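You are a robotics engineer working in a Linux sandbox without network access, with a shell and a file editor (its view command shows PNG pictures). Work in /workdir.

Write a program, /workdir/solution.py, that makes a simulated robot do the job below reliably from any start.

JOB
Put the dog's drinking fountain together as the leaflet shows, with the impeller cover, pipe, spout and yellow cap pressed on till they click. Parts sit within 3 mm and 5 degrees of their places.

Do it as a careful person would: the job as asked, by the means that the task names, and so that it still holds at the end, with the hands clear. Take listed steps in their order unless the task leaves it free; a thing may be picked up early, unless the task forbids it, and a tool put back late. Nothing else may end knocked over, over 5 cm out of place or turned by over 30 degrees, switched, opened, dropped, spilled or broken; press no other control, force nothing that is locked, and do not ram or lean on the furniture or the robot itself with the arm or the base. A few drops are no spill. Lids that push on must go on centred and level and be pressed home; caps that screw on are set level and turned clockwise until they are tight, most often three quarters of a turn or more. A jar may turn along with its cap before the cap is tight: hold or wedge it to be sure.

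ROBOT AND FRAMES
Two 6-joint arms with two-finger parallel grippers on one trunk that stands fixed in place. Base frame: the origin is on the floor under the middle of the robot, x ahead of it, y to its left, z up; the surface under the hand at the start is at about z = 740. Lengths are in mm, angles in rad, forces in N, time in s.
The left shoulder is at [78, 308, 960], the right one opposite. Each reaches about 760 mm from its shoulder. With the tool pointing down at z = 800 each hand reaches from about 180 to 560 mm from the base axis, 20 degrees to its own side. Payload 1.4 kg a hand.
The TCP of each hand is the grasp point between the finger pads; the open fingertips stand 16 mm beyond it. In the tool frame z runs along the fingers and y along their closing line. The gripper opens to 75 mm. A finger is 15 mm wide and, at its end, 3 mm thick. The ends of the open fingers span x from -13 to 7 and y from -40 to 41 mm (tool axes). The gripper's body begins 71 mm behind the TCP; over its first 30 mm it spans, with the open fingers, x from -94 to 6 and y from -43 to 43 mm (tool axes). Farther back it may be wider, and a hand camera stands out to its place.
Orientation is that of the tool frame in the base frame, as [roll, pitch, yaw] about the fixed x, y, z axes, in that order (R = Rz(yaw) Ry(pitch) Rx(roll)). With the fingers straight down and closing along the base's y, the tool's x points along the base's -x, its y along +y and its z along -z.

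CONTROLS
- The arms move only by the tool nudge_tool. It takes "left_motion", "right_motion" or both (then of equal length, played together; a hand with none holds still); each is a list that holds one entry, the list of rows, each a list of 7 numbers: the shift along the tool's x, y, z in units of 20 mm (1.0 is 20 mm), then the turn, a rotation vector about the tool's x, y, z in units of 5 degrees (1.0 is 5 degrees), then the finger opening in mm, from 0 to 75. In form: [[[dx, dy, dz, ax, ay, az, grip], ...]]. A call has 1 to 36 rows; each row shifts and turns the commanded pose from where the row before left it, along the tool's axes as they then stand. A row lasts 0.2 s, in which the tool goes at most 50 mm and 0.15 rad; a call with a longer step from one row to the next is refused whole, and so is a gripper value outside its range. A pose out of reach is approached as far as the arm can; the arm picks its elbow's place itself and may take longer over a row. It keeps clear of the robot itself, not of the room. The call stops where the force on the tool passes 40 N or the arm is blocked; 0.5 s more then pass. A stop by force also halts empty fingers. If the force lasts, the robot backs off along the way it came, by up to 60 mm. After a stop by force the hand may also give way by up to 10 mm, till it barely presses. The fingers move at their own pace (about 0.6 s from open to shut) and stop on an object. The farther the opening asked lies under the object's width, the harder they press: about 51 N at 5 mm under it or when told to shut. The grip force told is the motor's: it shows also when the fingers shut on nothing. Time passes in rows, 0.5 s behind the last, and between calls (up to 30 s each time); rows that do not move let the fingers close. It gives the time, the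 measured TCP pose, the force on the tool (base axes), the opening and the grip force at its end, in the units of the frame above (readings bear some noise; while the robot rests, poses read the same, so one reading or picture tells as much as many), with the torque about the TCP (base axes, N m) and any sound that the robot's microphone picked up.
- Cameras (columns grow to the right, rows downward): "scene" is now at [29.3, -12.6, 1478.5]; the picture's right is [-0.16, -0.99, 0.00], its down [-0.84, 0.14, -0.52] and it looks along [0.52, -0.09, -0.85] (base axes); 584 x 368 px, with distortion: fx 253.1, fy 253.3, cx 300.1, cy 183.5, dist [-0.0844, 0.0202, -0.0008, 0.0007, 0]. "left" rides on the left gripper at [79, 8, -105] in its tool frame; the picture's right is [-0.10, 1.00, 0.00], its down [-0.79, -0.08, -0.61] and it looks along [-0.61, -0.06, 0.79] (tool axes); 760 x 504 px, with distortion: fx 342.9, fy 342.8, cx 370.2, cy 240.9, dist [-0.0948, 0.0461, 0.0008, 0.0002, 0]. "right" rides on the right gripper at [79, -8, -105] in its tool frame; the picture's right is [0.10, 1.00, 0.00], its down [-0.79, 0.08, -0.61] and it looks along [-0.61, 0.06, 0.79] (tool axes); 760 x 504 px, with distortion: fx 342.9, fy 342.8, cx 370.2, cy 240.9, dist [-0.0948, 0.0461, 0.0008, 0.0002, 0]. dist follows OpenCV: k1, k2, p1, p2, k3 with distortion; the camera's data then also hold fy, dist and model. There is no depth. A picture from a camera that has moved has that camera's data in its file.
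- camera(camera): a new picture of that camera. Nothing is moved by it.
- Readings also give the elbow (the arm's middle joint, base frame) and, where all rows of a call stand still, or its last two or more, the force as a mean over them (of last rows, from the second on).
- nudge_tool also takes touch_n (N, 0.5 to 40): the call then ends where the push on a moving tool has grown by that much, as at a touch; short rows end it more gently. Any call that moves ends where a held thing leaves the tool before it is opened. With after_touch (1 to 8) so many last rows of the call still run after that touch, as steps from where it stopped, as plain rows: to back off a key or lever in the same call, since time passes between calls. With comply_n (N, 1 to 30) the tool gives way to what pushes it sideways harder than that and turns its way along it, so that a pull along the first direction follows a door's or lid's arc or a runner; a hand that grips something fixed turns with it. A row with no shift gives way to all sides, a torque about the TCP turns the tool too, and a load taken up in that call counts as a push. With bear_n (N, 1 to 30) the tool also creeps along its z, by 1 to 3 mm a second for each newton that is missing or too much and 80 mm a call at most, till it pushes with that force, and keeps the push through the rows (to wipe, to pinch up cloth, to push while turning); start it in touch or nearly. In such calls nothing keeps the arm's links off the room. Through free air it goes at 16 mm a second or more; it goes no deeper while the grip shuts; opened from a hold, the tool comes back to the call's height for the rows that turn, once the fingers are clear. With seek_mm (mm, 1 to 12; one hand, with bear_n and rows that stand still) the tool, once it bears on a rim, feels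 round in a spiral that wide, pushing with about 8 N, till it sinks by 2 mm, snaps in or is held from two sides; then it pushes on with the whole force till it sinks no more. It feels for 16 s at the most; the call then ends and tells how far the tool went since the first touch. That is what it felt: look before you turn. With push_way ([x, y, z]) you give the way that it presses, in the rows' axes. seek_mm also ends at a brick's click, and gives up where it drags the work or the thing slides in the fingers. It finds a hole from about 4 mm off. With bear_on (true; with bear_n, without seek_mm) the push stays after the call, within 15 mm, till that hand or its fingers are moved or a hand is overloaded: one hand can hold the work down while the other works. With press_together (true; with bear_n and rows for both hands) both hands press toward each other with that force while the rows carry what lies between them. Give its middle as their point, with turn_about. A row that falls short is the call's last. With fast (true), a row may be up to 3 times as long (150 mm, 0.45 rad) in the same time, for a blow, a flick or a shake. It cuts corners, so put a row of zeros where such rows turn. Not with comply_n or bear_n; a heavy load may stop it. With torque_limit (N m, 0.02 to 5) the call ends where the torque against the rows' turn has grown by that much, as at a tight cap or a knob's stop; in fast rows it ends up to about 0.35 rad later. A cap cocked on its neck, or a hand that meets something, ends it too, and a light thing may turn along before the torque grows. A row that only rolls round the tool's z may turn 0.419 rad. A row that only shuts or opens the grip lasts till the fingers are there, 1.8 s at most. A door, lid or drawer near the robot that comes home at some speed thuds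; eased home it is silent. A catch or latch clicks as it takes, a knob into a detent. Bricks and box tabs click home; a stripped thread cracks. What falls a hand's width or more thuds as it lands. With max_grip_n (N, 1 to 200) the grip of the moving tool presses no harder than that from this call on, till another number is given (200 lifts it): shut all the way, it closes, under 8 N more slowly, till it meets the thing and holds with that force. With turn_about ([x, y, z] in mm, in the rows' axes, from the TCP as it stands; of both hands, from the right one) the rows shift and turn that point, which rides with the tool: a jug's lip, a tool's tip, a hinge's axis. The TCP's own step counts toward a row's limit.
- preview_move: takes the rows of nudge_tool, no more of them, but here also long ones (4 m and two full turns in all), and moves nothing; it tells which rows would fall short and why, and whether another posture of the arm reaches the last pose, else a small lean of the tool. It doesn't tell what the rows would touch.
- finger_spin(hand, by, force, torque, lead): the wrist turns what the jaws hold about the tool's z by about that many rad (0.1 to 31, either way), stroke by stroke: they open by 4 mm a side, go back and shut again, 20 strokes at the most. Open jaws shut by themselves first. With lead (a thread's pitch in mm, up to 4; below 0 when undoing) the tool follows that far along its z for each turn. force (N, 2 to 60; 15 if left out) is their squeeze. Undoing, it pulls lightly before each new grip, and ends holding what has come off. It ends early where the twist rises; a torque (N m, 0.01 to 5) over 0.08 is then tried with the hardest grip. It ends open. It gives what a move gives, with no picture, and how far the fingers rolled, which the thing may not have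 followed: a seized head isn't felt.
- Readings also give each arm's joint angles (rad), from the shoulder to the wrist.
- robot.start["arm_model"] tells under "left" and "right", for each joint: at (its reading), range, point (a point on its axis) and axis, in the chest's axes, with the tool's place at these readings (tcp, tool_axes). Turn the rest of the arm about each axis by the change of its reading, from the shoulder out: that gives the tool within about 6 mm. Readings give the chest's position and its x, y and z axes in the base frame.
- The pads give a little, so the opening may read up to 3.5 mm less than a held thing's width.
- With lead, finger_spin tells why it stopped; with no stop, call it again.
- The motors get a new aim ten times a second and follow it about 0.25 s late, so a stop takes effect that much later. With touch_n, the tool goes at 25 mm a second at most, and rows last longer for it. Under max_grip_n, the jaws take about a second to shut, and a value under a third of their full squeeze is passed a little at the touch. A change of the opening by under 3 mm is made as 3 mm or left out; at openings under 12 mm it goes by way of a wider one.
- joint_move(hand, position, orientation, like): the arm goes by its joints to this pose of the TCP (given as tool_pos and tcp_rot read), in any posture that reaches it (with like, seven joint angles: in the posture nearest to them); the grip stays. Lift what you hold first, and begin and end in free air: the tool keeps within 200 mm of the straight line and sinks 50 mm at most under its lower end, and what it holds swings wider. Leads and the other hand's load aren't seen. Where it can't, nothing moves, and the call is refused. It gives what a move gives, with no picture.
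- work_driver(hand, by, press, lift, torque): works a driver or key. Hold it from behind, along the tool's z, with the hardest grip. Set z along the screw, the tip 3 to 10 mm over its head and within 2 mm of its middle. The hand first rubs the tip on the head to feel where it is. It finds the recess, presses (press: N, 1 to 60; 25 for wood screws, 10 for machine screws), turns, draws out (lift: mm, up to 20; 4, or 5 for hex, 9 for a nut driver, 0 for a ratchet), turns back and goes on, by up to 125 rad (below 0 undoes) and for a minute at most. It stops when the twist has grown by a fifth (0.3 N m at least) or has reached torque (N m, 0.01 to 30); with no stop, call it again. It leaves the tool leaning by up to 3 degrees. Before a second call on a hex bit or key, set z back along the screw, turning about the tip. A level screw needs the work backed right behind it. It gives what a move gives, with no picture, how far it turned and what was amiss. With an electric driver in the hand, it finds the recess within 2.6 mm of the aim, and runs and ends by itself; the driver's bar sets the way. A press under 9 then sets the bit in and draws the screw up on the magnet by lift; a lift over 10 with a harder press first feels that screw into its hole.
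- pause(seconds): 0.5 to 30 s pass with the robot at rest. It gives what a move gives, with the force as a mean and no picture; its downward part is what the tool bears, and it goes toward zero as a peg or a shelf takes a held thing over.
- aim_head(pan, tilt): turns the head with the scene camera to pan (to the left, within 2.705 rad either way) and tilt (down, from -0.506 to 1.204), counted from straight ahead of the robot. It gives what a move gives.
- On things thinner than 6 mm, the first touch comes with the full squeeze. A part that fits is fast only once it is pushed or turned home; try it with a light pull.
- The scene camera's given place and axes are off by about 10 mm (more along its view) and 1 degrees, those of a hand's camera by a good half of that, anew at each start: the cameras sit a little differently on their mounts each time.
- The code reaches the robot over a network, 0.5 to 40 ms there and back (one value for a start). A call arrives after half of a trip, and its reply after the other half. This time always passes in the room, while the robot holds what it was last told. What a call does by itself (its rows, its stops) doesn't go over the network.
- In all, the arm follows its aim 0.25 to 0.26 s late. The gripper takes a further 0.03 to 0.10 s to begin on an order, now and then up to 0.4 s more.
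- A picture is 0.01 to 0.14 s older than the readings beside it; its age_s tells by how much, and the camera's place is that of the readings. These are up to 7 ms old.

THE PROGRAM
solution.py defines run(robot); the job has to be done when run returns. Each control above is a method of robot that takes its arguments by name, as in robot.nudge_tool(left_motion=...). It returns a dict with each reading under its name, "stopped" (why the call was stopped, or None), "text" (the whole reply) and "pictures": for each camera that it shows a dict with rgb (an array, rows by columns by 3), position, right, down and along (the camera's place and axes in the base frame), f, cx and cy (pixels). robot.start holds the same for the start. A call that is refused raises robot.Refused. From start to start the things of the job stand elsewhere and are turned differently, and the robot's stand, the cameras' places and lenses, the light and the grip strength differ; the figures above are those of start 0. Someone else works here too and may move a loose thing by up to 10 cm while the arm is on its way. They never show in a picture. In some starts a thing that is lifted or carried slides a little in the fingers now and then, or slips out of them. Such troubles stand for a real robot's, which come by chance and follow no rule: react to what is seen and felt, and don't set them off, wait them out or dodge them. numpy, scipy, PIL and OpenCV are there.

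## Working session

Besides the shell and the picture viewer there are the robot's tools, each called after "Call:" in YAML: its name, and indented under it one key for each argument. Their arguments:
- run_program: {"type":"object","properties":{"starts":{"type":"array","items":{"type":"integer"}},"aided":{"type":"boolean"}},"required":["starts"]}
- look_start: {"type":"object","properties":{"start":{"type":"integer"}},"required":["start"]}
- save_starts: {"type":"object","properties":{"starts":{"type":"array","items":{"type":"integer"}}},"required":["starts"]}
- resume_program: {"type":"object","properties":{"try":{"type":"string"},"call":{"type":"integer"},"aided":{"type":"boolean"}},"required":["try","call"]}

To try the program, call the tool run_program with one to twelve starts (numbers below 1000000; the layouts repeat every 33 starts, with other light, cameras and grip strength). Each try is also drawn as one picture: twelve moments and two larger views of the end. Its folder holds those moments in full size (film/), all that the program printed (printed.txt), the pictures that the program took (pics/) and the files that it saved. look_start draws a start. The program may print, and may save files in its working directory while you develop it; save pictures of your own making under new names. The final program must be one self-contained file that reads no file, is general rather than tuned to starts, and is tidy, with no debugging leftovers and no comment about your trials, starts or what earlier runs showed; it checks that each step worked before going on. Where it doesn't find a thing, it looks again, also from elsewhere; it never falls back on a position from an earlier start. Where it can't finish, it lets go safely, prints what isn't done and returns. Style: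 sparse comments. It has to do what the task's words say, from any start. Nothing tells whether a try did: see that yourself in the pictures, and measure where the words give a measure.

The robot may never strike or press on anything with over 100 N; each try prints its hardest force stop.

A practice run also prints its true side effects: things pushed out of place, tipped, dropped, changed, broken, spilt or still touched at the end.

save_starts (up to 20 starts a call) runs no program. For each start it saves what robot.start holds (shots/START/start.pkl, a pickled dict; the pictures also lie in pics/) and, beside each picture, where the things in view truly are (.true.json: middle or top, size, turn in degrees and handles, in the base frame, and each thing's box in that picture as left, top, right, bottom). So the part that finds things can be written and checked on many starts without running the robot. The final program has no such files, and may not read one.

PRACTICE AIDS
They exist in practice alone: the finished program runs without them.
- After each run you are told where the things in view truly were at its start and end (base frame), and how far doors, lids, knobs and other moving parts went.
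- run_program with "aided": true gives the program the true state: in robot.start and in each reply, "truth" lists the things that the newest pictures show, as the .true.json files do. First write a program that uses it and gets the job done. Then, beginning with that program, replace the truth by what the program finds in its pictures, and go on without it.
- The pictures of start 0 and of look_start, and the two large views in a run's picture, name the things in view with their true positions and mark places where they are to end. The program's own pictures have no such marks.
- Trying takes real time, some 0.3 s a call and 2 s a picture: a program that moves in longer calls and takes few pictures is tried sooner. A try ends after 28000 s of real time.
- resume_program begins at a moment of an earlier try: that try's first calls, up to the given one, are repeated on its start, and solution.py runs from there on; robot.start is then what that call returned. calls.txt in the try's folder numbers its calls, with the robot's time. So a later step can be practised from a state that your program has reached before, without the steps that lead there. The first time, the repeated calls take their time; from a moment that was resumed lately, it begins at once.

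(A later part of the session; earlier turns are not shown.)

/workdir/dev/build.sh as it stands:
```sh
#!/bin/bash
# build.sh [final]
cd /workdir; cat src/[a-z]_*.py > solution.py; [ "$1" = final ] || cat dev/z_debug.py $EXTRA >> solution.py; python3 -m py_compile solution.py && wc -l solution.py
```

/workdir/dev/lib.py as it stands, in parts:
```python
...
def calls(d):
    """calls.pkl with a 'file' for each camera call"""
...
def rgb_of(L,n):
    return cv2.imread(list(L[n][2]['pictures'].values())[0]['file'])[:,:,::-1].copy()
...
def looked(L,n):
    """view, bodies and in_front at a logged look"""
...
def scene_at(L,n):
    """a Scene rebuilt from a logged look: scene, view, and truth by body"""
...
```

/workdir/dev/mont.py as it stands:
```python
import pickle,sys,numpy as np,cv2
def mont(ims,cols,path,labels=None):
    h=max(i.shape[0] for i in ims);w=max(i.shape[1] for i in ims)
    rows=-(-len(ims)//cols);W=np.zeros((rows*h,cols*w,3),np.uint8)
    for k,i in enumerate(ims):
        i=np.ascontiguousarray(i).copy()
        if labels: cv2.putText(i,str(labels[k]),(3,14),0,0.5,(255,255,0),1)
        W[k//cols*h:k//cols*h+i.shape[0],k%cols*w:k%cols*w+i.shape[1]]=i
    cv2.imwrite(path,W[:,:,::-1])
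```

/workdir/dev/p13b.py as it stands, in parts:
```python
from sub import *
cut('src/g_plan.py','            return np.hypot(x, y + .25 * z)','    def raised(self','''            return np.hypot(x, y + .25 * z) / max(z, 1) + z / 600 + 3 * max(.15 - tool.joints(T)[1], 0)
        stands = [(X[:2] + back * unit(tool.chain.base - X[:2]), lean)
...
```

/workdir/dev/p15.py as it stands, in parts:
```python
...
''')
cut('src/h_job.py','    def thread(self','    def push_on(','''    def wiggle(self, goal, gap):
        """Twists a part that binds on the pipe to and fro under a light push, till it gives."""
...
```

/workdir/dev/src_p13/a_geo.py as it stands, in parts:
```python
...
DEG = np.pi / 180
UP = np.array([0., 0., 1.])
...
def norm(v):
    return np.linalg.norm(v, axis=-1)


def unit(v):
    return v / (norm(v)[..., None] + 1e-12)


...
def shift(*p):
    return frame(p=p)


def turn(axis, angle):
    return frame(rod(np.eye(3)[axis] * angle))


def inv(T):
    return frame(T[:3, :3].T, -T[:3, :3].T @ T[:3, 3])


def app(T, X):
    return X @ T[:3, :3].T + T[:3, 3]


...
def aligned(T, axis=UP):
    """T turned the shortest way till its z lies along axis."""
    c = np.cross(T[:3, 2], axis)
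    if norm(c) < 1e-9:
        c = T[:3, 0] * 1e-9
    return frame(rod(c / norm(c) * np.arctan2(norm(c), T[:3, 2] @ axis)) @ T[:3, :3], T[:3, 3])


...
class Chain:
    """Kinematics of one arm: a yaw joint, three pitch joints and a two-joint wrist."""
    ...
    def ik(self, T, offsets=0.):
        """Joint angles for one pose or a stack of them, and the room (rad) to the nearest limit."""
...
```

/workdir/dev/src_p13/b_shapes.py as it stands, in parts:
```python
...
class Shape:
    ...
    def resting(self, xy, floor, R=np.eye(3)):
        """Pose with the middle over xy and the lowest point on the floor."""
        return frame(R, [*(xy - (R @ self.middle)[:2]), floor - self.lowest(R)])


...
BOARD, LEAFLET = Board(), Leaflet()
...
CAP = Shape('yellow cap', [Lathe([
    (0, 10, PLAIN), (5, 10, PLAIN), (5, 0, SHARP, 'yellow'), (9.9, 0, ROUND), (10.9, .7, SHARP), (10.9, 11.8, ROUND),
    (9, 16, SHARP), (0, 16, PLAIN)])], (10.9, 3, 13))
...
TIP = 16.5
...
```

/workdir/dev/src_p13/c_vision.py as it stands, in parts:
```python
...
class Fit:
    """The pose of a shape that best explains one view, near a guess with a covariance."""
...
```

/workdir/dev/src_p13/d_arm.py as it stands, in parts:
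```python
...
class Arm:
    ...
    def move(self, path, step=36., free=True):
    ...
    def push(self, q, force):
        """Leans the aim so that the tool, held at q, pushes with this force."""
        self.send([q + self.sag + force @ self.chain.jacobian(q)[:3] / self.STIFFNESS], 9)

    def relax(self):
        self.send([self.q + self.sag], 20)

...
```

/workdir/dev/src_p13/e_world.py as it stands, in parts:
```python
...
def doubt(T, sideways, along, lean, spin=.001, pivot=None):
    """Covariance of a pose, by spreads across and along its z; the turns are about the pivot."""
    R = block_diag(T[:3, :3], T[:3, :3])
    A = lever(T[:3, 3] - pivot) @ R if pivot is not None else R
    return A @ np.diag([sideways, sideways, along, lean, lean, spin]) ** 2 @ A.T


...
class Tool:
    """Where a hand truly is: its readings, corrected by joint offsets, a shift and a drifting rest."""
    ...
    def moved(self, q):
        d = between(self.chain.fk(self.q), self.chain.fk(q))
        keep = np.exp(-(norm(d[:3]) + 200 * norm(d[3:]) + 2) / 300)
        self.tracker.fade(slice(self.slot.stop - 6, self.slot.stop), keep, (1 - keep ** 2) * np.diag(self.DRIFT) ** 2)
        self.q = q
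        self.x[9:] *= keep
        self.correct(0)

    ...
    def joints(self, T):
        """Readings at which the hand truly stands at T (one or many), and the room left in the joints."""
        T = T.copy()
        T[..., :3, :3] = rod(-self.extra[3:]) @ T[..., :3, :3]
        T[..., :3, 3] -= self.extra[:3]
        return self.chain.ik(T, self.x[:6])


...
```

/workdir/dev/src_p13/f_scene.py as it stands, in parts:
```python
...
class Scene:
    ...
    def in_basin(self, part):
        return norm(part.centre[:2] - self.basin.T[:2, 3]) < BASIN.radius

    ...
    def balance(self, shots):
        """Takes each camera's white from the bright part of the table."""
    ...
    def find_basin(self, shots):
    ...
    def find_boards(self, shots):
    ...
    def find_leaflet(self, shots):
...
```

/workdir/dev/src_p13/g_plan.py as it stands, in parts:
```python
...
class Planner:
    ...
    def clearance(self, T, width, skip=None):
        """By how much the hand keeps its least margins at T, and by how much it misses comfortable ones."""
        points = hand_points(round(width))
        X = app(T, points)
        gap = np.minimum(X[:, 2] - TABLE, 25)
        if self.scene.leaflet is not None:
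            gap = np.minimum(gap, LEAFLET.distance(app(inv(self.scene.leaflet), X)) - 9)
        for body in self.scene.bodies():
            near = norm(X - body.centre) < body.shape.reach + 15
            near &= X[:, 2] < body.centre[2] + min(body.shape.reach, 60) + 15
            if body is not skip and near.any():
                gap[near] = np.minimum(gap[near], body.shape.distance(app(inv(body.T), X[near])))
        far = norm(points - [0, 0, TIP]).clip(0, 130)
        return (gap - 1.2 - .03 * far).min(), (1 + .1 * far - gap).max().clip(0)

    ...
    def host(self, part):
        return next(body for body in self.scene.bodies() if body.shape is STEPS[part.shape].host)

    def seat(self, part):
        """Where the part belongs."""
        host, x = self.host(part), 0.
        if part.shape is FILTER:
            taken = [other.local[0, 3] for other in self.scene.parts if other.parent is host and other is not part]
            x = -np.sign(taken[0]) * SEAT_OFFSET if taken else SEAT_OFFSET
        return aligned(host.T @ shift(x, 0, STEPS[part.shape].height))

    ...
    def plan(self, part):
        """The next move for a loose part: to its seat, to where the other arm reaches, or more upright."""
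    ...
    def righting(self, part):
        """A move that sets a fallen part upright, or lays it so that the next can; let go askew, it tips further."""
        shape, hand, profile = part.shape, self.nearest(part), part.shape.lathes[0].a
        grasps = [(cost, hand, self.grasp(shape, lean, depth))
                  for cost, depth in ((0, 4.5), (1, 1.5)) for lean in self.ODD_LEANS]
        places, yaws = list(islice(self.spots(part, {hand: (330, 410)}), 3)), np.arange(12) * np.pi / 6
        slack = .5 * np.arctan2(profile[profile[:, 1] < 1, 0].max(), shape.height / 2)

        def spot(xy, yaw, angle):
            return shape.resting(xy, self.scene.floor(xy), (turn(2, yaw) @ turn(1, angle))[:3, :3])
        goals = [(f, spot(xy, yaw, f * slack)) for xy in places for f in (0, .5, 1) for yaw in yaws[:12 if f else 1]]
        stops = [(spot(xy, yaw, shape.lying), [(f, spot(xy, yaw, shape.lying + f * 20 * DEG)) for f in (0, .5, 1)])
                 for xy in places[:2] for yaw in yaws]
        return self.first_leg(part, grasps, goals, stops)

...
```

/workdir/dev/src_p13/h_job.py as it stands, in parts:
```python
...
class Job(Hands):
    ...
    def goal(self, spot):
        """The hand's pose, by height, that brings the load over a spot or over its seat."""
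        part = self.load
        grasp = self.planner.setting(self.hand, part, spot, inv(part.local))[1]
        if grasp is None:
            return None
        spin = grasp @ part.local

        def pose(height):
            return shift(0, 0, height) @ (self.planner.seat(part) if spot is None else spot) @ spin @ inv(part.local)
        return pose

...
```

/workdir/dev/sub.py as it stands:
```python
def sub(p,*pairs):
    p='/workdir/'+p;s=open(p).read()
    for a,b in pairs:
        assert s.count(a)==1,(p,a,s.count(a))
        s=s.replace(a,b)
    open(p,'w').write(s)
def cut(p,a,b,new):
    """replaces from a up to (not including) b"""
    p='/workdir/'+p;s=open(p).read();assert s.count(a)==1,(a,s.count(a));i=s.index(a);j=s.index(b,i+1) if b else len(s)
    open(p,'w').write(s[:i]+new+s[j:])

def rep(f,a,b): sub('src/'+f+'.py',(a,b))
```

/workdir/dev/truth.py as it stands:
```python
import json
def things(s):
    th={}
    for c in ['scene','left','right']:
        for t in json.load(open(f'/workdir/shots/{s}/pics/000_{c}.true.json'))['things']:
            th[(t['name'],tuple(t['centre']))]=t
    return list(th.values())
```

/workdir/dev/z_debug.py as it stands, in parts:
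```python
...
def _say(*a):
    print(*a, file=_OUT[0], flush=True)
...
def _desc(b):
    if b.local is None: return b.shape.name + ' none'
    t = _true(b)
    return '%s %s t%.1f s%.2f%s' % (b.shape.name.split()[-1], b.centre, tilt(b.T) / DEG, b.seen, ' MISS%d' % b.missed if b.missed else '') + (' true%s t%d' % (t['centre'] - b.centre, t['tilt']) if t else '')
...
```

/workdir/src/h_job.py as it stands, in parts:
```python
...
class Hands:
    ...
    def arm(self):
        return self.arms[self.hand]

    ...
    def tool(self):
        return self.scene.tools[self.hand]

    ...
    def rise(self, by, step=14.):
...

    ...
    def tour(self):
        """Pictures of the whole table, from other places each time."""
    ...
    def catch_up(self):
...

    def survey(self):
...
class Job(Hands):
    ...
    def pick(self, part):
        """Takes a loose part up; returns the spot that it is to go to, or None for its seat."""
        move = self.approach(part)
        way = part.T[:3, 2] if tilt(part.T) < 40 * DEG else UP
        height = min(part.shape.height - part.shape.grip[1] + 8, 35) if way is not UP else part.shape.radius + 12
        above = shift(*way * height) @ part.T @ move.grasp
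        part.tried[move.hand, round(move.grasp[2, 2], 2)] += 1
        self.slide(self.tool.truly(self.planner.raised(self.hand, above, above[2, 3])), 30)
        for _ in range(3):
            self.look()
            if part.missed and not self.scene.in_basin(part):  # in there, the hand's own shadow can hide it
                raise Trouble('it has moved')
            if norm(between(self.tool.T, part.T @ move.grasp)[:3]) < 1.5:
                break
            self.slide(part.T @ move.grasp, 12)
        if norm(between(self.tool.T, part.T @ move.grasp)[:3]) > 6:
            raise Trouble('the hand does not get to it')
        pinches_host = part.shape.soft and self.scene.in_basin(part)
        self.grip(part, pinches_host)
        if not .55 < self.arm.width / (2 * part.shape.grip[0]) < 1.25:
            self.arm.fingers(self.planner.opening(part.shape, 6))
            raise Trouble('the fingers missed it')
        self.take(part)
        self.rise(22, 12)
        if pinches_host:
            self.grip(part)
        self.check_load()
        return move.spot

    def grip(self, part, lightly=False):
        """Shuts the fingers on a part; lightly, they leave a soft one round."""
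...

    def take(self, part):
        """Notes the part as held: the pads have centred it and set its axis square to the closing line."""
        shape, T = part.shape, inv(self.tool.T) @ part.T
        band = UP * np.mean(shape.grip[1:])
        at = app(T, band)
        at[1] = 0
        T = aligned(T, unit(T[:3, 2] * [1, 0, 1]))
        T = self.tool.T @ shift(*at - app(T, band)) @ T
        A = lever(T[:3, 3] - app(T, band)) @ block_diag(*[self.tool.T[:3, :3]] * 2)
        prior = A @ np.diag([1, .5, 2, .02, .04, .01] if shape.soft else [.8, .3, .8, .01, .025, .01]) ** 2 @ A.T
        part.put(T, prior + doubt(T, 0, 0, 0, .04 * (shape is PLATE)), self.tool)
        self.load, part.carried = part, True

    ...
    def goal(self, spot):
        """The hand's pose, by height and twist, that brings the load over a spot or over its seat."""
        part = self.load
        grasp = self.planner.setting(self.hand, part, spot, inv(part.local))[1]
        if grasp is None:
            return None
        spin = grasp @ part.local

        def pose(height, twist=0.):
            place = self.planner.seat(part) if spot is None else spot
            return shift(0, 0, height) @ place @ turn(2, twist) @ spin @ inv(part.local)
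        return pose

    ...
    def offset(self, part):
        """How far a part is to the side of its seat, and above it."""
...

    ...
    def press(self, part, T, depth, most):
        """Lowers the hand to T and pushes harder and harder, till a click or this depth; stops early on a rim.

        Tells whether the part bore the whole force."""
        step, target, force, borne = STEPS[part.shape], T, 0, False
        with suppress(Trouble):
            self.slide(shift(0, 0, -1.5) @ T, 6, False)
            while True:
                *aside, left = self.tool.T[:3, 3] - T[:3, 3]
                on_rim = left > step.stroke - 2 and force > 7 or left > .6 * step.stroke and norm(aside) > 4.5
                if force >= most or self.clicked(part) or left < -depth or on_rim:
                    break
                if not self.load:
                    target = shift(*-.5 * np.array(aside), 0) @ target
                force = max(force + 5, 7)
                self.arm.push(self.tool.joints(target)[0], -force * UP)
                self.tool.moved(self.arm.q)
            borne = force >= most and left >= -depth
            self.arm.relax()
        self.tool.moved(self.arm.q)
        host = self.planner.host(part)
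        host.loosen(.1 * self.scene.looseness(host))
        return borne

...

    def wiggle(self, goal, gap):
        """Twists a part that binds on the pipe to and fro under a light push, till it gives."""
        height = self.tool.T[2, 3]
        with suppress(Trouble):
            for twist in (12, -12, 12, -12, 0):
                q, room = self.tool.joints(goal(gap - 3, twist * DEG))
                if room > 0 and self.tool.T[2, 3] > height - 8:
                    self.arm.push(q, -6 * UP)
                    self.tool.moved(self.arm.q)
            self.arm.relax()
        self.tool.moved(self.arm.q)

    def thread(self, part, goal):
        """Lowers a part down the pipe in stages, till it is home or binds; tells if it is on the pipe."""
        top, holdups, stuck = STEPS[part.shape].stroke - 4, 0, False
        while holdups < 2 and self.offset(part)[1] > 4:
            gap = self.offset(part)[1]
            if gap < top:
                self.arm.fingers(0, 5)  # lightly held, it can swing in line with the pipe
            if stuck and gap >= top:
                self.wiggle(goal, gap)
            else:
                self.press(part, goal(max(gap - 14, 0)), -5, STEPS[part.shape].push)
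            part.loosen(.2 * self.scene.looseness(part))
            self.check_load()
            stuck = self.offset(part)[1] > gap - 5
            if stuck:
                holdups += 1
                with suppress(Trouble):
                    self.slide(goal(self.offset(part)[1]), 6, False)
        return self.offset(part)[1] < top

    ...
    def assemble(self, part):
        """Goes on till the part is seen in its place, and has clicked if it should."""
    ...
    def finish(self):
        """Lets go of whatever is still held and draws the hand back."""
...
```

```bash
cd /workdir && cp -r src dev/src_p15 && cat > dev/p16.py <<'E'
from sub import *
rep('h_job','''                on_rim = left > step.stroke - 2 and force > 7 or left > .6 * step.stroke and norm(aside) > 4.5
''','''                deflected = left > .65 * step.stroke and norm(aside) > (2.5 if force else 4.5)
                on_rim = deflected or left > step.stroke - 2 and force > 7
''')
cut('src/h_job.py','    def wiggle(self','    def thread(','''    def wiggle(self, T, force):
        """Twists a load that binds to and fro about its axis, under a light force (upward above 0), till it gives."""
        height, grasp = self.tool.T[2, 3], inv(self.load.local)
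        with suppress(Trouble):
            for twist in (12, -12, 12, -12, 0):
                q, room = self.tool.joints(T @ inv(grasp) @ turn(2, twist * DEG) @ grasp)
                if room > 0 and abs(self.tool.T[2, 3] - height) < 8:
                    self.arm.push(q, force * UP)
                    self.tool.moved(self.arm.q)
            self.arm.relax()
        self.tool.moved(self.arm.q)

''')
rep('h_job','self.wiggle(goal, gap)','self.wiggle(goal(gap - 3), -6)')
rep('h_job','''        """The hand's pose, by height and twist, that brings the load over a spot or over its seat."""''','''        """The hand's pose, by height, that brings the load over a spot or over its seat."""''')
rep('h_job','''        def pose(height, twist=0.):
            place = self.planner.seat(part) if spot is None else spot
            return shift(0, 0, height) @ place @ turn(2, twist) @ spin @ inv(part.local)
''','''        def pose(height):
            return shift(0, 0, height) @ (self.planner.seat(part) if spot is None else spot) @ spin @ inv(part.local)
''')
rep('h_job','''        if not .55 < self.arm.width / (2 * part.shape.grip[0]) < 1.25:
''','''        span = part.shape.height if abs(move.grasp[2, 1]) > .7 else 2 * part.shape.grip[0]
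        if not .55 < self.arm.width / span < 1.25:
''')
rep('h_job','''        self.take(part)
        self.rise(22, 12)
''','''        self.take(part)
        if STEPS[part.shape].tight and self.scene.in_basin(part) and self.offset(part)[0] < 6:
            self.wiggle(shift(0, 0, 3) @ self.tool.T, 6)  # wedged in its seat, it would drag its host along
        self.rise(22, 12)
''')
rep('h_job','''        """Notes the part as held: the pads have centred it and set its axis square to the closing line."""
        shape, T = part.shape, inv(self.tool.T) @ part.T
        band = UP * np.mean(shape.grip[1:])
''','''        """Notes the part as held: the pads have centred it and set its axis square to the closing line, or along it."""
        shape, T = part.shape, inv(self.tool.T) @ part.T
        band, keep = (shape.middle, [0, 1, 0]) if abs(T[1, 2]) > .7 else (UP * np.mean(shape.grip[1:]), [1, 0, 1])
''')
rep('h_job','unit(T[:3, 2] * [1, 0, 1])','unit(T[:3, 2] * keep)')
rep('g_plan','''                  for cost, depth in ((0, 4.5), (1, 1.5)) for lean in self.ODD_LEANS]
''','''                  for cost, depth in ((0, 4.5), (1, 1.5)) for lean in self.ODD_LEANS]
        if shape.height < 2 * shape.grip[0] and not shape.soft:
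            by_ends = shift(*shape.middle) @ turn(1, -np.pi / 2) @ shift(0, 0, 4.5 - TIP)
            grasps += [(2.5, hand, by_ends @ turn(2, side * np.pi / 2)) for side in (1, -1)]
''')
E
cd dev && python3 p16.py && cd .. && bash dev/build.sh && awk 'length>120' src/*.py; cat > dev/t90.py <<'E'
from lib import *
L=calls('045_start316')
sc,v,tr=scene_at(L,413)
h='right'
ch=Chain(L[0][2],'left');sc.tools['left']=Tool(sc.tracker,ch,ch.ik(tool(L[0][2],'left'))[0])
sc.firm=(sc.GRID[...,0]<sc.basin.T[0,3]+60)&(sc.GRID[...,0]>240)&(abs(sc.GRID[...,1])<500)
P=Planner(sc);cap=[p for p in sc.parts if p.shape is CAP][0]
print(cap.T)
t=time.time();m=P.plan(cap);print(m.cost,m.hand,m.grasp,m.spot,time.time()-t)
for xy in ((585,-277),(620,-277),(650,-277),(560,-100),(600,-480),(230,-280),(200,-150),(300,-560)):
    o=[]
    for yaw in range(0,360,30):
        cap.local=CAP.resting(np.array(xy,float),740,(turn(2,yaw*DEG)@turn(1,np.pi/2))[:3,:3])
        m=P.plan(cap);o.append('%.1f%s'%(m.cost,'' if m.grasp is None else 'E' if abs(m.grasp[2,1])>.7 else ''))
    print(xy,*o)
E
OMP_NUM_THREADS=1 python3 dev/t90.py
```

```text
2100 solution.py
Still running in the background as job /tmp/bash_jobs.1000/e080d01eb0f5 (pid 14655).
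```

```bash
cat /tmp/bash_jobs.1000/e080d01eb0f5/stdout; cat /tmp/bash_jobs.1000/e080d01eb0f5/stderr; nproc; top -bn1 | head -12
```

```text
2100 solution.py
2
top - 04:39:14 up 14:07,  0 users,  load average: 1.00, 0.90, 0.78
Tasks: 82 total, 2 running, 80 sleep, 0 d-sleep, 0 stopped, 0 zombie
%Cpu(s): 50.0 us,  0.0 sy,  0.0 ni, 50.0 id,  0.0 wa,  0.0 hi,  0.0 si,  0.0 st 
MiB Mem :   3984.7 total,   3555.4 free,    433.3 used,    240.1 buff/cache     
MiB Swap:      0.0 total,      0.0 free,      0.0 used.   3551.4 avail Mem 

  PID USER      PR  NI    VIRT    RES    SHR S  %CPU  %MEM     TIME+ COMMAND
14667 agent     20   0  424276 121908  49252 R  99.0   3.0   9:43.24 python3.13
    1 root      10 -10   67820  15032  10048 S   0.0   0.4   3:42.53 process_a+
    2 root      20   0       0      0      0 S   0.0   0.0   0:00.01 kthreadd
    3 root      20   0       0      0      0 S   0.0   0.0   0:00.00 pool_work+
    4 root       0 -20       0      0      0 I   0.0   0.0   0:00.00 kworker/R+
```

```bash
cat /tmp/bash_jobs.1000/e080d01eb0f5/stdout; cat /tmp/bash_jobs.1000/e080d01eb0f5/stderr
```

```text
2100 solution.py
[[   0.01   -0.97    0.24  585.24]
 [   0.08    0.24    0.97 -284.7 ]
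 [  -1.      0.01    0.08  747.83]
 [   0.      0.      0.      1.  ]]
3.218855911374185 right [[  0.    -0.01   1.   -12.  ]
 [ -0.    -1.    -0.01   0.07]
 [  1.     0.    -0.     5.5 ]
 [  0.     0.     0.     1.  ]] [[  -0.    -0.    -1.   424. ]
 [   0.    -1.     0.  -268. ]
 [  -1.     0.     0.   759.9]
 [   0.     0.     0.     1. ]] 7.9180908203125
(585, -277) 3.1 3.3 3.8 3.9 2.8 2.6 1.1 1.5 2.0 3.4 3.4 3.3
(620, -277) 3.1 3.5 4.2 3.9 2.3 2.1 1.1 1.5 2.0 3.7 3.8 3.5
(650, -277) 3.1 3.5 4.6 5.6E 3.6 1.6 1.1 1.5 2.6 5.1E 4.8 3.7
(560, -100) inf inf inf inf inf inf inf inf inf inf inf inf
(600, -480) 3.3 3.8 4.0 3.6 1.8 1.2 1.4 1.9 3.5 4.2 3.6 3.2
(230, -280) 1.3 1.4 1.6 4.2 3.1 2.5 2.4 2.5 3.0 4.4 1.8 1.4
(200, -150) 1.5 1.6 4.6 6.1E 6.2E 3.6 3.1 3.2 6.2E 5.6E 5.7E 2.1
(300, -560) 1.5 1.8 2.1 1.9 1.3 2.4 2.4 2.6 1.3 1.4 1.9 1.9
```

```bash
cd /workdir && ls runs/045_start316 runs/045_start316/film; grep -n "survey" runs/045_start316/log.txt | cut -c1-200; python3 - <<'E'
import sys; sys.path.insert(0,'dev')
from lib import *
for t in things(316%33): print(t['name'],t['centre'],t.get('yaw'),t.get('size'))
L=calls('045_start316')
cv2.imwrite('out/a.png',rgb_of(L,413)[::-1,::-1,::-1])
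E
```

```text
runs/045_start316:
calls.pkl
calls.txt
film
film.png
log.txt
pics
printed.txt
solution.py

runs/045_start316/film:
00_0s.png
01_52s.png
02_89s.png
03_117s.png
04_147s.png
05_209s.png
06_260s.png
07_363s.png
08_464s.png
09_590s.png
10_826s.png
11_876s.png
2:survey #21 t21 cpu 34 basin [451.2 -82.2 786. ] t0.1 s0.64 true[-0.2  0.2 -0. ] t0; motor [274.3  58.2 760. ] t20.2 s0.61 true[ 0.7 -0.2 -0. ] t20; impeller [346.9 256.3 764.2] t0.5 s0.61 true[ 1.1 
fountain basin [451.0, -82.0, 786.0] 90.0 [192.0, 192.0, 92.0]
pump motor [275.0, 58.0, 760.0] -44.0 [42.0, 42.0, 28.0]
pump impeller [348.0, 256.0, 763.0] -57.0 [22.0, 22.0, 29.0]
foam ring [295.0, -302.0, 761.0] 166.0 [56.0, 56.0, 24.0]
filter plate [517.0, 269.0, 761.0] -127.0 [178.0, 178.0, 24.0]
carbon filter [305.0, 328.0, 758.0] -124.0 [42.0, 42.0, 18.0]
carbon filter [257.0, 188.0, 756.0] -33.0 [42.0, 42.0, 18.0]
drinking dish [375.0, -477.0, 762.0] -15.0 [194.0, 194.0, 26.0]
impeller cover [344.0, 190.0, 764.0] 114.0 [34.0, 34.0, 31.0]
riser pipe [487.0, 91.0, 788.0] -91.0 [18.0, 17.0, 77.0]
dome spout [496.0, -299.0, 763.0] -106.0 [52.0, 52.0, 28.0]
spout cap [456.0, -240.0, 751.0] -16.0 [22.0, 22.0, 16.0]
drying board [389.0, 203.0, 744.0] -91.0 [270.0, 250.0, 9.0]
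drying board [376.0, -375.0, 744.0] -106.0 [270.0, 250.0, 9.0]
leaflet [694.0, -93.0, 873.0] -88.0 [420.0, 193.0, 265.0]
```

View /workdir/out/a.png

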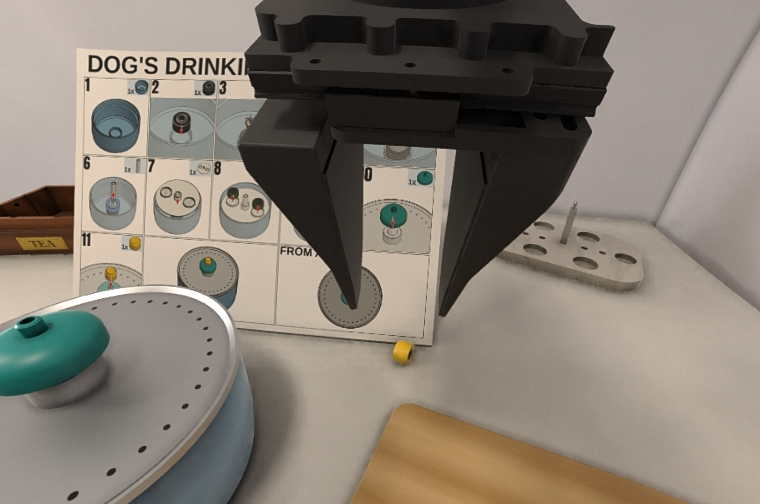

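```bash
cd /workdir && cat > dev/t90.py <<'E'
from lib import *
L=calls('045_start316')
sc,v,tr=scene_at(L,413)
h='right'
ch=Chain(L[0][2],'left');sc.tools['left']=Tool(sc.tracker,ch,ch.ik(tool(L[0][2],'left'))[0])
sc.firm=(sc.GRID[...,0]<sc.basin.T[0,3]+60)&(sc.GRID[...,0]>240)&(abs(sc.GRID[...,1])<500)
T=shift(598,-96,740)@turn(2,2*DEG);v,bs,fr=looked(L,413);f=Fit(v,LEAFLET,T,doubt(T,10,1,.01,.04));print(f.score,f.T)
sc.leaflet=aligned(shift(0,0,TABLE-f.T[2,3])@f.T)
P=Planner(sc);cap=[p for p in sc.parts if p.shape is CAP][0]
print(cap.T)
t=time.time();m=P.plan(cap);print(m.cost,m.hand,m.grasp,m.spot,time.time()-t)
for xy in ((585,-277),(570,-277)):
    o=[]
    for yaw in range(0,360,45):
        cap.local=CAP.resting(np.array(xy,float),740,(turn(2,yaw*DEG)@turn(1,np.pi/2))[:3,:3])
        m=P.plan(cap);o.append('%.1f%s'%(m.cost,'' if m.grasp is None else 'E' if abs(m.grasp[2,1])>.7 else ''))
    print(xy,*o,flush=True)
E
OMP_NUM_THREADS=1 python3 dev/t90.py
```

```text
0.4206763324973569 [[  1.     0.     0.   602.68]
 [ -0.     1.    -0.   -95.9 ]
 [ -0.     0.     1.   741.26]
 [  0.     0.     0.     1.  ]]
[[   0.01   -0.97    0.24  585.24]
 [   0.08    0.24    0.97 -284.7 ]
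 [  -1.      0.01    0.08  747.83]
 [   0.      0.      0.      1.  ]]
inf None None None 6.674612760543823
(585, -277) 3.1 inf 5.6E inf 1.1 inf 5.1E inf
(570, -277) 3.1 3.7 2.9 4.0 1.1 1.8 2.9 4.5
```

```bash
cd /workdir && cat > dev/p17.py <<'E'
from sub import *
rep('g_plan','''        X = app(T, points)
        gap = np.minimum(X[:, 2] - TABLE, 25)
''','''        X, far = app(T, points), norm(points - [0, 0, TIP]).clip(0, 130)
        gap = np.minimum(X[:, 2] - TABLE, 25)
''')
rep('g_plan','X)) - 9)','X)) - .07 * far)')
rep('g_plan','''        far = norm(points - [0, 0, TIP]).clip(0, 130)
        return''','''        return''')
E
cd dev && python3 p17.py && cd .. && OMP_NUM_THREADS=1 python3 dev/t90.py
```

```text
0.4206763324973569 [[  1.     0.     0.   602.68]
 [ -0.     1.    -0.   -95.9 ]
 [ -0.     0.     1.   741.26]
 [  0.     0.     0.     1.  ]]
[[   0.01   -0.97    0.24  585.24]
 [   0.08    0.24    0.97 -284.7 ]
 [  -1.      0.01    0.08  747.83]
 [   0.      0.      0.      1.  ]]
inf None None None 6.814763069152832
(585, -277) 3.1 4.9 3.9 7.3E 1.1 1.8 3.5 6.8E
(570, -277) 3.1 3.7 2.9 3.9 1.1 1.8 2.9 4.5
```

```bash
cd /workdir && sed -i '/^t=time/,$d' dev/t90.py && cat >> dev/t90.py <<'E'
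by_ends = shift(*CAP.middle) @ turn(1, -np.pi / 2) @ shift(0, 0, 4.5 - TIP)
for side in (1,-1):
    g=by_ends@turn(2,side*np.pi/2);T=cap.T
    grasps = turn(2, np.arctan2(T[2, 1], T[2, 0])) @ P.SPINS @ g
    for k,G in enumerate(grasps):
        X=T@G
        if X[2,2]<-.5:
            q,room=sc.tools[h].joints(X);print(side,k,'room %.2f'%room,X[:3,2],X[:3,0],'%.1f %.1f'%P.clearance(X,33.8))
E
OMP_NUM_THREADS=1 python3 dev/t90.py
```

```text
0.4206763324973569 [[  1.     0.     0.   602.68]
 [ -0.     1.    -0.   -95.9 ]
 [ -0.     0.     1.   741.26]
 [  0.     0.     0.     1.  ]]
[[   0.01   -0.97    0.24  585.24]
 [   0.08    0.24    0.97 -284.7 ]
 [  -1.      0.01    0.08  747.83]
 [   0.      0.      0.      1.  ]]
1 0 room -0.80 [ 0.02  0.08 -1.  ] [ 0.97 -0.24 -0.  ] -33.7 42.6
1 1 room -0.85 [-0.23  0.14 -0.96] [ 0.94 -0.21 -0.26] -36.5 45.1
1 2 room -0.91 [-0.47  0.19 -0.86] [ 0.85 -0.17 -0.5 ] -34.2 42.8
1 3 room -1.30 [-0.67  0.23 -0.7 ] [ 0.7  -0.11 -0.7 ] -45.8 54.4
1 21 room -0.75 [ 0.7  -0.11 -0.7 ] [ 0.67 -0.23  0.7 ] -17.8 25.8
1 22 room -0.74 [ 0.5  -0.05 -0.86] [ 0.83 -0.25  0.5 ] -1.8 6.6
1 23 room -0.76 [ 0.27  0.01 -0.96] [ 0.93 -0.25  0.26] -2.8 11.7
-1 0 room -0.39 [ 0.02  0.08 -1.  ] [-0.97  0.24  0.  ] -52.3 61.2
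-1 1 room -0.93 [-0.23  0.14 -0.96] [-0.94  0.21  0.26] -59.2 67.7
-1 2 room -1.46 [-0.47  0.19 -0.86] [-0.85  0.17  0.5 ] -61.1 68.5
-1 3 room -1.96 [-0.67  0.23 -0.7 ] [-0.7   0.11  0.7 ] -62.7 69.7
-1 21 room 0.65 [ 0.7  -0.11 -0.7 ] [-0.67  0.23 -0.7 ] -3.0 11.9
-1 22 room 0.48 [ 0.5  -0.05 -0.86] [-0.83  0.25 -0.5 ] -2.3 5.9
-1 23 room 0.22 [ 0.27  0.01 -0.96] [-0.93  0.25 -0.26] -25.5 33.5
```

```bash
cd /workdir && cat > dev/p18.py <<'E'
from sub import *
cut('src/g_plan.py','''        grasps = [(cost, hand, self.grasp(shape, lean, depth))
''','        places, yaws = list','''        depths, across = ((0, 4.5), (1, 1.5)), shift(*shape.middle) @ turn(1, -np.pi / 2)
        grasps = [(cost, hand, self.grasp(shape, lean, depth)) for cost, depth in depths for lean in self.ODD_LEANS]
        if shape.height < 2 * shape.grip[0] and not shape.soft:  # a short part can also be taken by its ends
            grasps += [(cost + 2.5, hand, across @ shift(0, 0, depth - TIP) @ turn(2, side * np.pi / 2))
                       for cost, depth in depths for side in (1, -1)]
''')
E
cd dev && python3 p18.py && cd .. && awk 'length>120' src/*.py; sed -i '/^by_ends/,$d' dev/t90.py && cat >> dev/t90.py <<'E'
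t=time.time();m=P.plan(cap);print(m.cost,m.hand,m.grasp,m.spot,time.time()-t)
E
OMP_NUM_THREADS=1 python3 dev/t90.py; ls dev/*.py | tr '\n' ' '; grep -l "resume\|EXTRA" dev/*.py dev/*.sh; sed -n 405,418p runs/045_start316/calls.txt | cut -c1-150
```

```text
0.4206763324973569 [[  1.     0.     0.   602.68]
 [ -0.     1.    -0.   -95.9 ]
 [ -0.     0.     1.   741.26]
 [  0.     0.     0.     1.  ]]
[[   0.01   -0.97    0.24  585.24]
 [   0.08    0.24    0.97 -284.7 ]
 [  -1.      0.01    0.08  747.83]
 [   0.      0.      0.      1.  ]]
7.195806072536294 right [[  0.5   -0.     0.86 -12.95]
 [  0.86  -0.    -0.5    7.57]
 [  0.     1.     0.     8.  ]
 [  0.     0.     0.     1.  ]] [[  -0.    -0.    -1.   424. ]
 [   0.    -1.     0.  -268. ]
 [  -1.     0.     0.   759.9]
 [   0.     0.     0.     1. ]] 7.465043783187866
dev/ba.py dev/ba2.py dev/base.py dev/e1.py dev/e2.py dev/e3.py dev/e4.py dev/e5.py dev/e6.py dev/exp_head.py dev/head.py dev/kin.py dev/layouts.py dev/layouts2.py dev/lib.py dev/mkx.py dev/mock.py dev/mont.py dev/p1.py dev/p10.py dev/p11.py dev/p11b.py dev/p12.py dev/p12b.py dev/p13.py dev/p13b.py dev/p14.py dev/p15.py dev/p16.py dev/p17.py dev/p18.py dev/p2.py dev/p3.py dev/p4.py dev/p5.py dev/p6.py dev/p7.py dev/p8.py dev/p9.py dev/peek.py dev/pics.py dev/replay.py dev/shapes0.py dev/shapes1.py dev/sm.py dev/sub.py dev/t1.py dev/t10.py dev/t11.py dev/t12.py dev/t13.py dev/t14.py dev/t2.py dev/t20.py dev/t21.py dev/t22.py dev/t23.py dev/t24.py dev/t25.py dev/t26.py dev/t27.py dev/t3.py dev/t30.py dev/t31.py dev/t32.py dev/t33.py dev/t34.py dev/t35.py dev/t36.py dev/t37.py dev/t38.py dev/t39.py dev/t4.py dev/t40.py dev/t41.py dev/t42.py dev/t43.py dev/t44.py dev/t45.py dev/t46.py dev/t47.py dev/t48.py dev/t49.py dev/t5.py dev/t50.py dev/t6.py dev/t60.py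 dev/t61.py dev/t62.py dev/t63.py dev/t64.py dev/t65.py dev/t66.py dev/t67.py dev/t68.py dev/t69.py dev/t7.py dev/t70.py dev/t71.py dev/t72.py dev/t73.py dev/t74.py dev/t75.py dev/t8.py dev/t80.py dev/t81.py dev/t82.py dev/t83.py dev/t84.py dev/t9.py dev/t90.py dev/truth.py dev/unused.py dev/vis.py dev/x1.py dev/z_debug.py dev/build.sh
405 445.5 s nudge_tool
406 448.0 s pause
407 449.3 s nudge_tool
408 450.4 s nudge_tool
409 451.1 s joint_move
410 454.2 s nudge_tool
411 454.3 s camera
412 464.0 s nudge_tool
413 464.0 s camera
414 472.3 s nudge_tool
415 472.3 s camera
416 480.5 s nudge_tool
417 480.5 s camera
418 490.3 s pause
```

```bash
cd /workdir && cat > dev/h_cap.py <<'E'

class _R2:
    def __init__(s, robot, st): s.r = robot; s.start = st; s.Refused = robot.Refused
    def __getattr__(s, k): return getattr(s.r, k)
def _run(rec):
    d = '/workdir/runs/045_start316'; L = _pk.load(open(d + '/calls.pkl', 'rb')); st = L[0][2]
    for h, p in st['pictures'].items(): p['rgb'] = cv2.imread(f'{d}/pics/000_{h}.png')[:, :, ::-1].copy()
    rec.start = st
    job = Job(rec); job.link.reading = L[412][2]
    for h, a in job.arms.items(): a.aim, a.sag, a.synced = L[413][2]['_aim'][h], L[413][2]['_sag'][h], True
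    job.catch_up(); job.hand = 'right'; sc = job.scene; allp = sc.parts; sc.parts = allp[-1:]
    shots = job.tour(); sc.balance(shots); sc.find_basin(shots); sc.find_boards(shots); sc.find_leaflet(shots); sc.survey(shots, sc.parts, 130); job.catch_up()
    sc.parts = allp
    for p in allp[:-1]:
        T = job.planner.seat(p); p.put(T, doubt(T, .6, .4, .005), job.planner.host(p)); p.home = True
    _say('leaflet', sc.leaflet, _desc(allp[-1]))
    job.assemble(allp[-1]); job.finish()
E
EXTRA=dev/h_cap.py bash dev/build.sh
```

```text
2116 solution.py
```

Call:
resume_program:
  try: "045_start316"
  call: 412
  aided: true

```text
start 316: the program ran to its end; ended at 598 s after 91 calls; force stops 0; side effects: none; picture: runs/047_start316/film.png
truly, at the start (base frame, mm): fountain basin middle [451.0, -82.0, 786.0], turned 90.0 degrees; pump motor middle [275.0, 58.0, 760.0], turned -44.0 degrees; pump impeller middle [348.0, 256.0, 763.0], turned -57.0 degrees; foam ring middle [295.0, -302.0, 761.0], turned 166.0 degrees; filter plate middle [517.0, 269.0, 761.0], turned -127.0 degrees; carbon filter middle [305.0, 328.0, 758.0], turned -124.0 degrees; carbon filter middle [257.0, 188.0, 756.0], turned -33.0 degrees; drinking dish middle [375.0, -478.0, 762.0], turned -15.0 degrees; impeller cover middle [344.0, 190.0, 764.0], turned 114.0 degrees; riser pipe middle [487.0, 91.0, 788.0], turned -91.0 degrees; dome spout middle [496.0, -300.0, 763.0], turned -106.0 degrees; spout cap middle [455.0, -240.0, 751.0], turned -16.0 degrees; drying board middle [389.0, 203.0, 744.0], turned -91.0 degrees; drying board middle [376.0, -375.0, 744.0], turned -106.0 degrees; leaflet middle [694.0, -94.0, 873.0], turned -88.0 degrees
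truly, at the end (base frame, mm): fountain basin middle [451.0, -82.0, 786.0], turned 90.0 degrees; drinking dish middle [451.0, -83.0, 839.0], turned 76.0 degrees; dome spout middle [452.0, -82.0, 870.0], turned -114.0 degrees; spout cap middle [452.0, -82.0, 884.0], turned -104.0 degrees; drying board middle [376.0, -375.0, 744.0], turned -106.0 degrees; drying board middle [389.0, 203.0, 744.0], turned -91.0 degrees
```

```bash
cd /workdir; cut -c1-200 runs/047_start316/log.txt
```

```text
 tour #0 t464
leaflet [[  1.    0.   -0.  596.4]
 [ -0.    1.   -0.  -95.6]
 [  0.    0.    1.  740. ]
 [  0.    0.    0.    1. ]] cap [ 587.5 -279.4  751. ] t90.0 s0.31 true[-2.5  2.4 -0. ] t90
== yellow cap #17 t482
 plan right cost 7.6 lean 90 [ 412.  -268.   759.9]
 BASIN basin [451.  -83.9 786. ] t0.1 s0.33 MISS7 true[ 0.   1.9 -0. ] t0
  look #20 t500 w34.0 cap [ 587.8 -279.4  750.8] t88.5 s0.58 true[-2.8  2.4  0.2] t90 | boa90 dis58 spo76 cap58 -bas
 settle cap [ 587.8 -279.4  750.8] t88.5 s0.58 true[-2.8  2.4  0.2] t90
 plan right cost 7.7 lean 90 [ 412.  -268.   759.9]
 BASIN basin [451.3 -83.9 786. ] t0.0 s0.33 MISS7 true[-0.3  1.9 -0. ] t0
  look #23 t513 w34.0 cap [ 588.3 -279.4  750.9] t89.1 s0.52 true[-3.3  2.4  0.1] t90 | cap52 -bas
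 BASIN basin [451.2 -83.9 786. ] t0.0 s0.33 MISS7 true[-0.2  1.9 -0. ] t0
  look #25 t514 w34.0 cap [ 588.2 -279.6  751. ] t89.6 s0.39 true[-3.2  2.6 -0. ] t90 | cap39 -bas
 BASIN basin [451.2 -83.9 786. ] t0.0 s0.33 MISS7 true[-0.2  1.9 -0. ] t0
  look #27 t515 w34.0 cap [ 588.  -279.5  751.2] t89.7 s0.39 true[-3.   2.5 -0.2] t90 | cap39 -bas
 took #28 t516 w15.2
 BASIN basin [451.4 -83.8 786. ] t0.0 s0.33 MISS7 true[-0.4  1.8 -0. ] t0
  look #30 t517 w15.2 cap [ 586.8 -278.6  771.6] t89.8 s0.42 true[-1.8  0.6 -1.6] t89 | cap42 -bas
 park #30 t517 [ 412.  -268.   759.9]
 BASIN basin [451.1 -83.8 786. ] t0.0 s0.33 MISS7 true[-0.1  1.8 -0. ] t0
  look #33 t525 w15.2 cap [ 403.2 -267.2  772.9] t90.3 s0.48 true[-2.2  1.2  0.1] t90 | boa85 cap48 -bas
  slid #34 t527 F[-1.8 -0.2  3.6] miss [-1.7 -0.4  1.9]
  relax #35 t527 F[-0.2 -0.1 -0.1]
 release #35 t527
 BASIN basin [451.  -85.5 786. ] t0.0 s0.33 MISS7 true[ 0.   3.5 -0. ] t0
  look #39 t530 w29.2 cap [ 402.5 -266.7  761. ] t89.7 s0.60 true[-1.5  4.7 -1. ] t90 | boa77 cap60 -bas
 settle cap [ 402.8 -263.8  756.3] t86.9 s0.61 true[-1.8  1.8  3.7] t90
 plan right cost 1.7 lean 75 [ 388.4 -268.   753.5]
 BASIN basin [451.4 -85.1 786.1] t0.0 s0.33 true[-0.4  3.1 -0.1] t0
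  look #41 t543 w34.4 cap [ 402.5 -265.6  758.9] t86.1 s0.45 true[-1.5  3.6  1.1] t90 | boa81 dis56 spo73 cap50 boa80 dis57 spo74 cap45
 settle cap [ 402.4 -265.6  759.6] t91.3 s0.75 true[-1.4  3.6  0.4] t90
 plan right cost 0.9 lean 42 [ 393.9 -268.   751.3]
  look #43 t547 w34.4 cap [ 402.  -266.2  759.9] t91.3 s0.76 true[-1.   4.2  0.1] t90 | boa80!17 dis64 spo73 cap76
 settle cap [ 402.  -266.2  759.9] t91.3 s0.76 true[-1.   4.2  0.1] t90
 plan right cost 1.0 lean 42 [ 393.9 -268.   751.3]
  look #46 t555 w34.4 cap [ 402.  -266.   759.8] t90.7 s0.58 true[-1.   4.   0.2] t90 | bas64 boa85 dis73 spo70 cap58
  look #48 t556 w34.4 cap [ 401.9 -266.   759.9] t90.5 s0.35 true[-0.9  4.   0.1] t90 | boa71 spo73 cap35
 took #49 t557 w20.7
  look #51 t559 w20.7 cap [ 400.8 -264.8  779.8] t89.7 s0.44 true[-0.8  3.8  0.2] t90 | bas66 boa81 dis74 spo74 cap44
 park #51 t559 [ 393.9 -268.   751.3]
  look #54 t565 w20.7 cap [ 391.8 -268.6  773.7] t13.4 s0.61 true[ 2.2  4.6 -3.7] t14 | boa74 cap61
  slid #55 t566 F[-1.7 -1.   2. ] miss [-0.2 -1.2  5.7]
  relax #56 t567 F[2.5 0.7 0.1]
 release #56 t567
  look #60 t570 w30.0 cap [ 392.1 -269.   762.3] t10.2 s0.75 true[-0.1  5.  -5.3] t0 | boa78 dis55 cap75
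 settle cap [ 392.1 -269.   762.3] t10.2 s0.75 true[-0.1  5.  -5.3] t0
 plan right cost 0.2 lean 0 seat
  look #62 t573 w33.7 cap [ 392.  -268.9  761.1] t8.4 s0.66 true[ 0.   4.9 -4.1] t0 | boa85 dis66 spo71 cap66
 settle cap [ 391.7 -268.8  759.4] t0.2 s0.82 true[ 0.3  4.8 -2.4] t0
 plan right cost 0.2 lean 0 seat
  look #64 t575 w33.7 cap [ 391.4 -268.8  759.2] t0.6 s0.76 true[ 0.6  4.8 -2.2] t0 | boa81 dis55 spo57 cap76
  look #66 t576 w33.7 cap [ 391.8 -269.   758.2] t0.4 s0.67 true[ 0.2  5.  -1.2] t0 | boa82 cap67
 took #67 t577 w20.7
  look #69 t578 w20.7 cap [ 393.2 -268.3  778.5] t0.5 s0.72 true[ 0.8  4.3 -1.5] t0 | boa84 dis74 cap72
  look #71 t582 w20.7 cap [452.8 -84.7 922.1] t0.5 s0.75 true[ 0.2  3.7 -2.1] t0 seat[ 0.9  0.7 37.5] relerr[ 0.1  0.2 -1.5] | boa60 dis76 spo76 cap75
  look #73 t583 w20.7 cap [451.4 -86.2 907.1] t0.4 s0.76 true[-0.4  5.2 -2.1] t1 seat[-0.5 -0.6 22.4] relerr[-0.5  1.5 -1.4] | boa56 dis72 spo78 cap76
  look #75 t584 w20.7 cap [451.  -85.5 900. ] t0.5 s0.76 true[-0.   4.5 -2. ] t1 seat[-0.9  0.1 15.3] relerr[-0.2  0.8 -1.3] | boa55 dis74 spo83 cap76
  look #77 t585 w20.7 cap [452.8 -84.9 896.4] t0.2 s0.75 true[ 0.2  4.9 -2.4] t0 seat[ 0.8  0.6 11.7] relerr[ 0.1  1.3 -1.7] | boa62 dis78 spo85 cap75
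  look #79 t586 w20.7 cap [451.2 -85.  895.7] t0.1 s0.76 true[ 0.8  4.  -1.7] t1 seat[-0.8  0.5 11. ] relerr[ 0.7  0.4 -1. ] | boa58 dis77 spo88 cap76
  look #81 t587 w20.7 cap [452.4 -85.2 895.6] t0.1 s0.76 true[ 0.6  4.2 -1.6] t1 seat[ 0.5  0.3 10.9] relerr[ 0.5  0.6 -0.9] | boa55 dis74 spo90 cap76
  slid #82 t588 F[4.  1.6 3.8] w20.7 off[ 0.5 -1.6  2.4] tilt0.4 miss [ 0.4 -1.7  3.9]
  push [-0. -0. -7.] #83 t589 F[-0.1 -0.2  7.1] w20.7 off[ 0.2 -1.4  0.5] tilt0.3
  push [ -0.  -0. -12.] #84 t590 F[-0.3  0.7 11.2] w20.7 off[-0.4 -1.4 -0.2] tilt0.3
  #85 {'heard': 'snap'}
  push [ -0.  -0. -17.] #85 t591 F[-4.  -1.5 13.8] w20.7 off[-0.8 -1.5 -2.3] tilt0.5
  relax #86 t592 F[-3.7 -1.7  0.4] w20.7 off[ 0.1 -3.1  0.8] tilt0.2
  look #87 t592 w20.7 cap [452.1 -87.1 885.5] t0.1 s0.79 true[-0.1  4.1 -1.5] t0 seat[ 0.1 -1.4  0.8] relerr[-0.2  1.4 -0.8] | boa62 dis71 spo89 cap79
 release #87 t592
  look #90 t594 w29.6 cap [451.8 -87.2 887. ] t0.3 s0.72 true[ 0.2  5.2 -3. ] t0 seat[-0.1 -1.4  2.2] relerr[ 0.1  1.4 -2.2] | boa59 dis77 spo85 cap72
 OK #90 t594 cap [451.8 -87.2 887. ] t0.3 s0.72 true[ 0.2  5.2 -3. ] t0 [-0.1 -1.4  2.2] 76/91 TRUE r1 z0 t0
end cpu 44 #91 t598
```

```bash
cd /workdir && bash dev/build.sh && cp -r src dev/src_p18 && cat dev/ring.sh dev/sm.py
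```

```text
2099 solution.py
for d in runs/$1_*; do echo ${d: -3} snaps $(grep -o snap $d/log.txt | wc -l) $(cat $d/printed.txt | head -3) $(awk '/== foam ring/{f=1} /== pipe/{f=0} f' $d/log.txt | grep -E "slid|relax|recapture|push" | sed -E 's/#[0-9]+ t[0-9]+//; s/ring \[[^]]*\]//; s/F\[[^]]*\]//; s/s0\.[0-9]+ true\[[^]]*\]//; s/tilt[0-9.]+//; s/miss.*//; s/push \[[^]]*\]/push/' | head -4 | tr -s ' ' ); done
# sm.py 016 : one summary per start
import sys,glob,re
for pre in sys.argv[1:]:
  for d in sorted(glob.glob(f'/workdir/runs/{pre}*')):
    o=[];f=0;lean=''
    for l in open(d+'/log.txt'):
        w=l.split()
        if not w:continue
        if l.startswith('=='):o.append('| '+w[-3][-4:]);f=0;lean=''
        elif w[0]=='plan' and w[1]!='None':lean=w[1][0]+w[5]
        elif w[0]=='took':o.append(lean)
        elif w[0]=='push':f=int(re.search(r'-(\d+)\.\]',l).group(1))
        elif w[0]=='OK':
            t=l.split('TRUE')[1].split();bad=len(t)==3 and(int(t[0][1:])>2 or abs(int(t[1][1:]))>1 or int(t[2][1:])>2)
            o.append('%dN s%s'%(f,re.search(r' s0\.(\d\d)',l).group(1))+(' BAD '+' '.join(t)+' '+w[1] if bad else ''))
        elif w[0]=='TROUBLE':o.append('!'+' '.join(w[1:-1])[-34:])
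        elif w[0] in('TAMP','park','BASIN','WIGGLE'):o.append(w[0]+w[1]*(w[0]!='BASIN'))
        elif w[0]=='tour':o.append('tour')
        elif w[0]=='REFUSED' or 'Error' in l:o.append(l.strip()[:90])
        elif w[0]=='end':o.append('END cpu'+w[2]+w[3])
    s=' '.join(o);print(d.split('/')[-1],s if len(s)<900 else s[:750]+' ... '+s[-100:])
```

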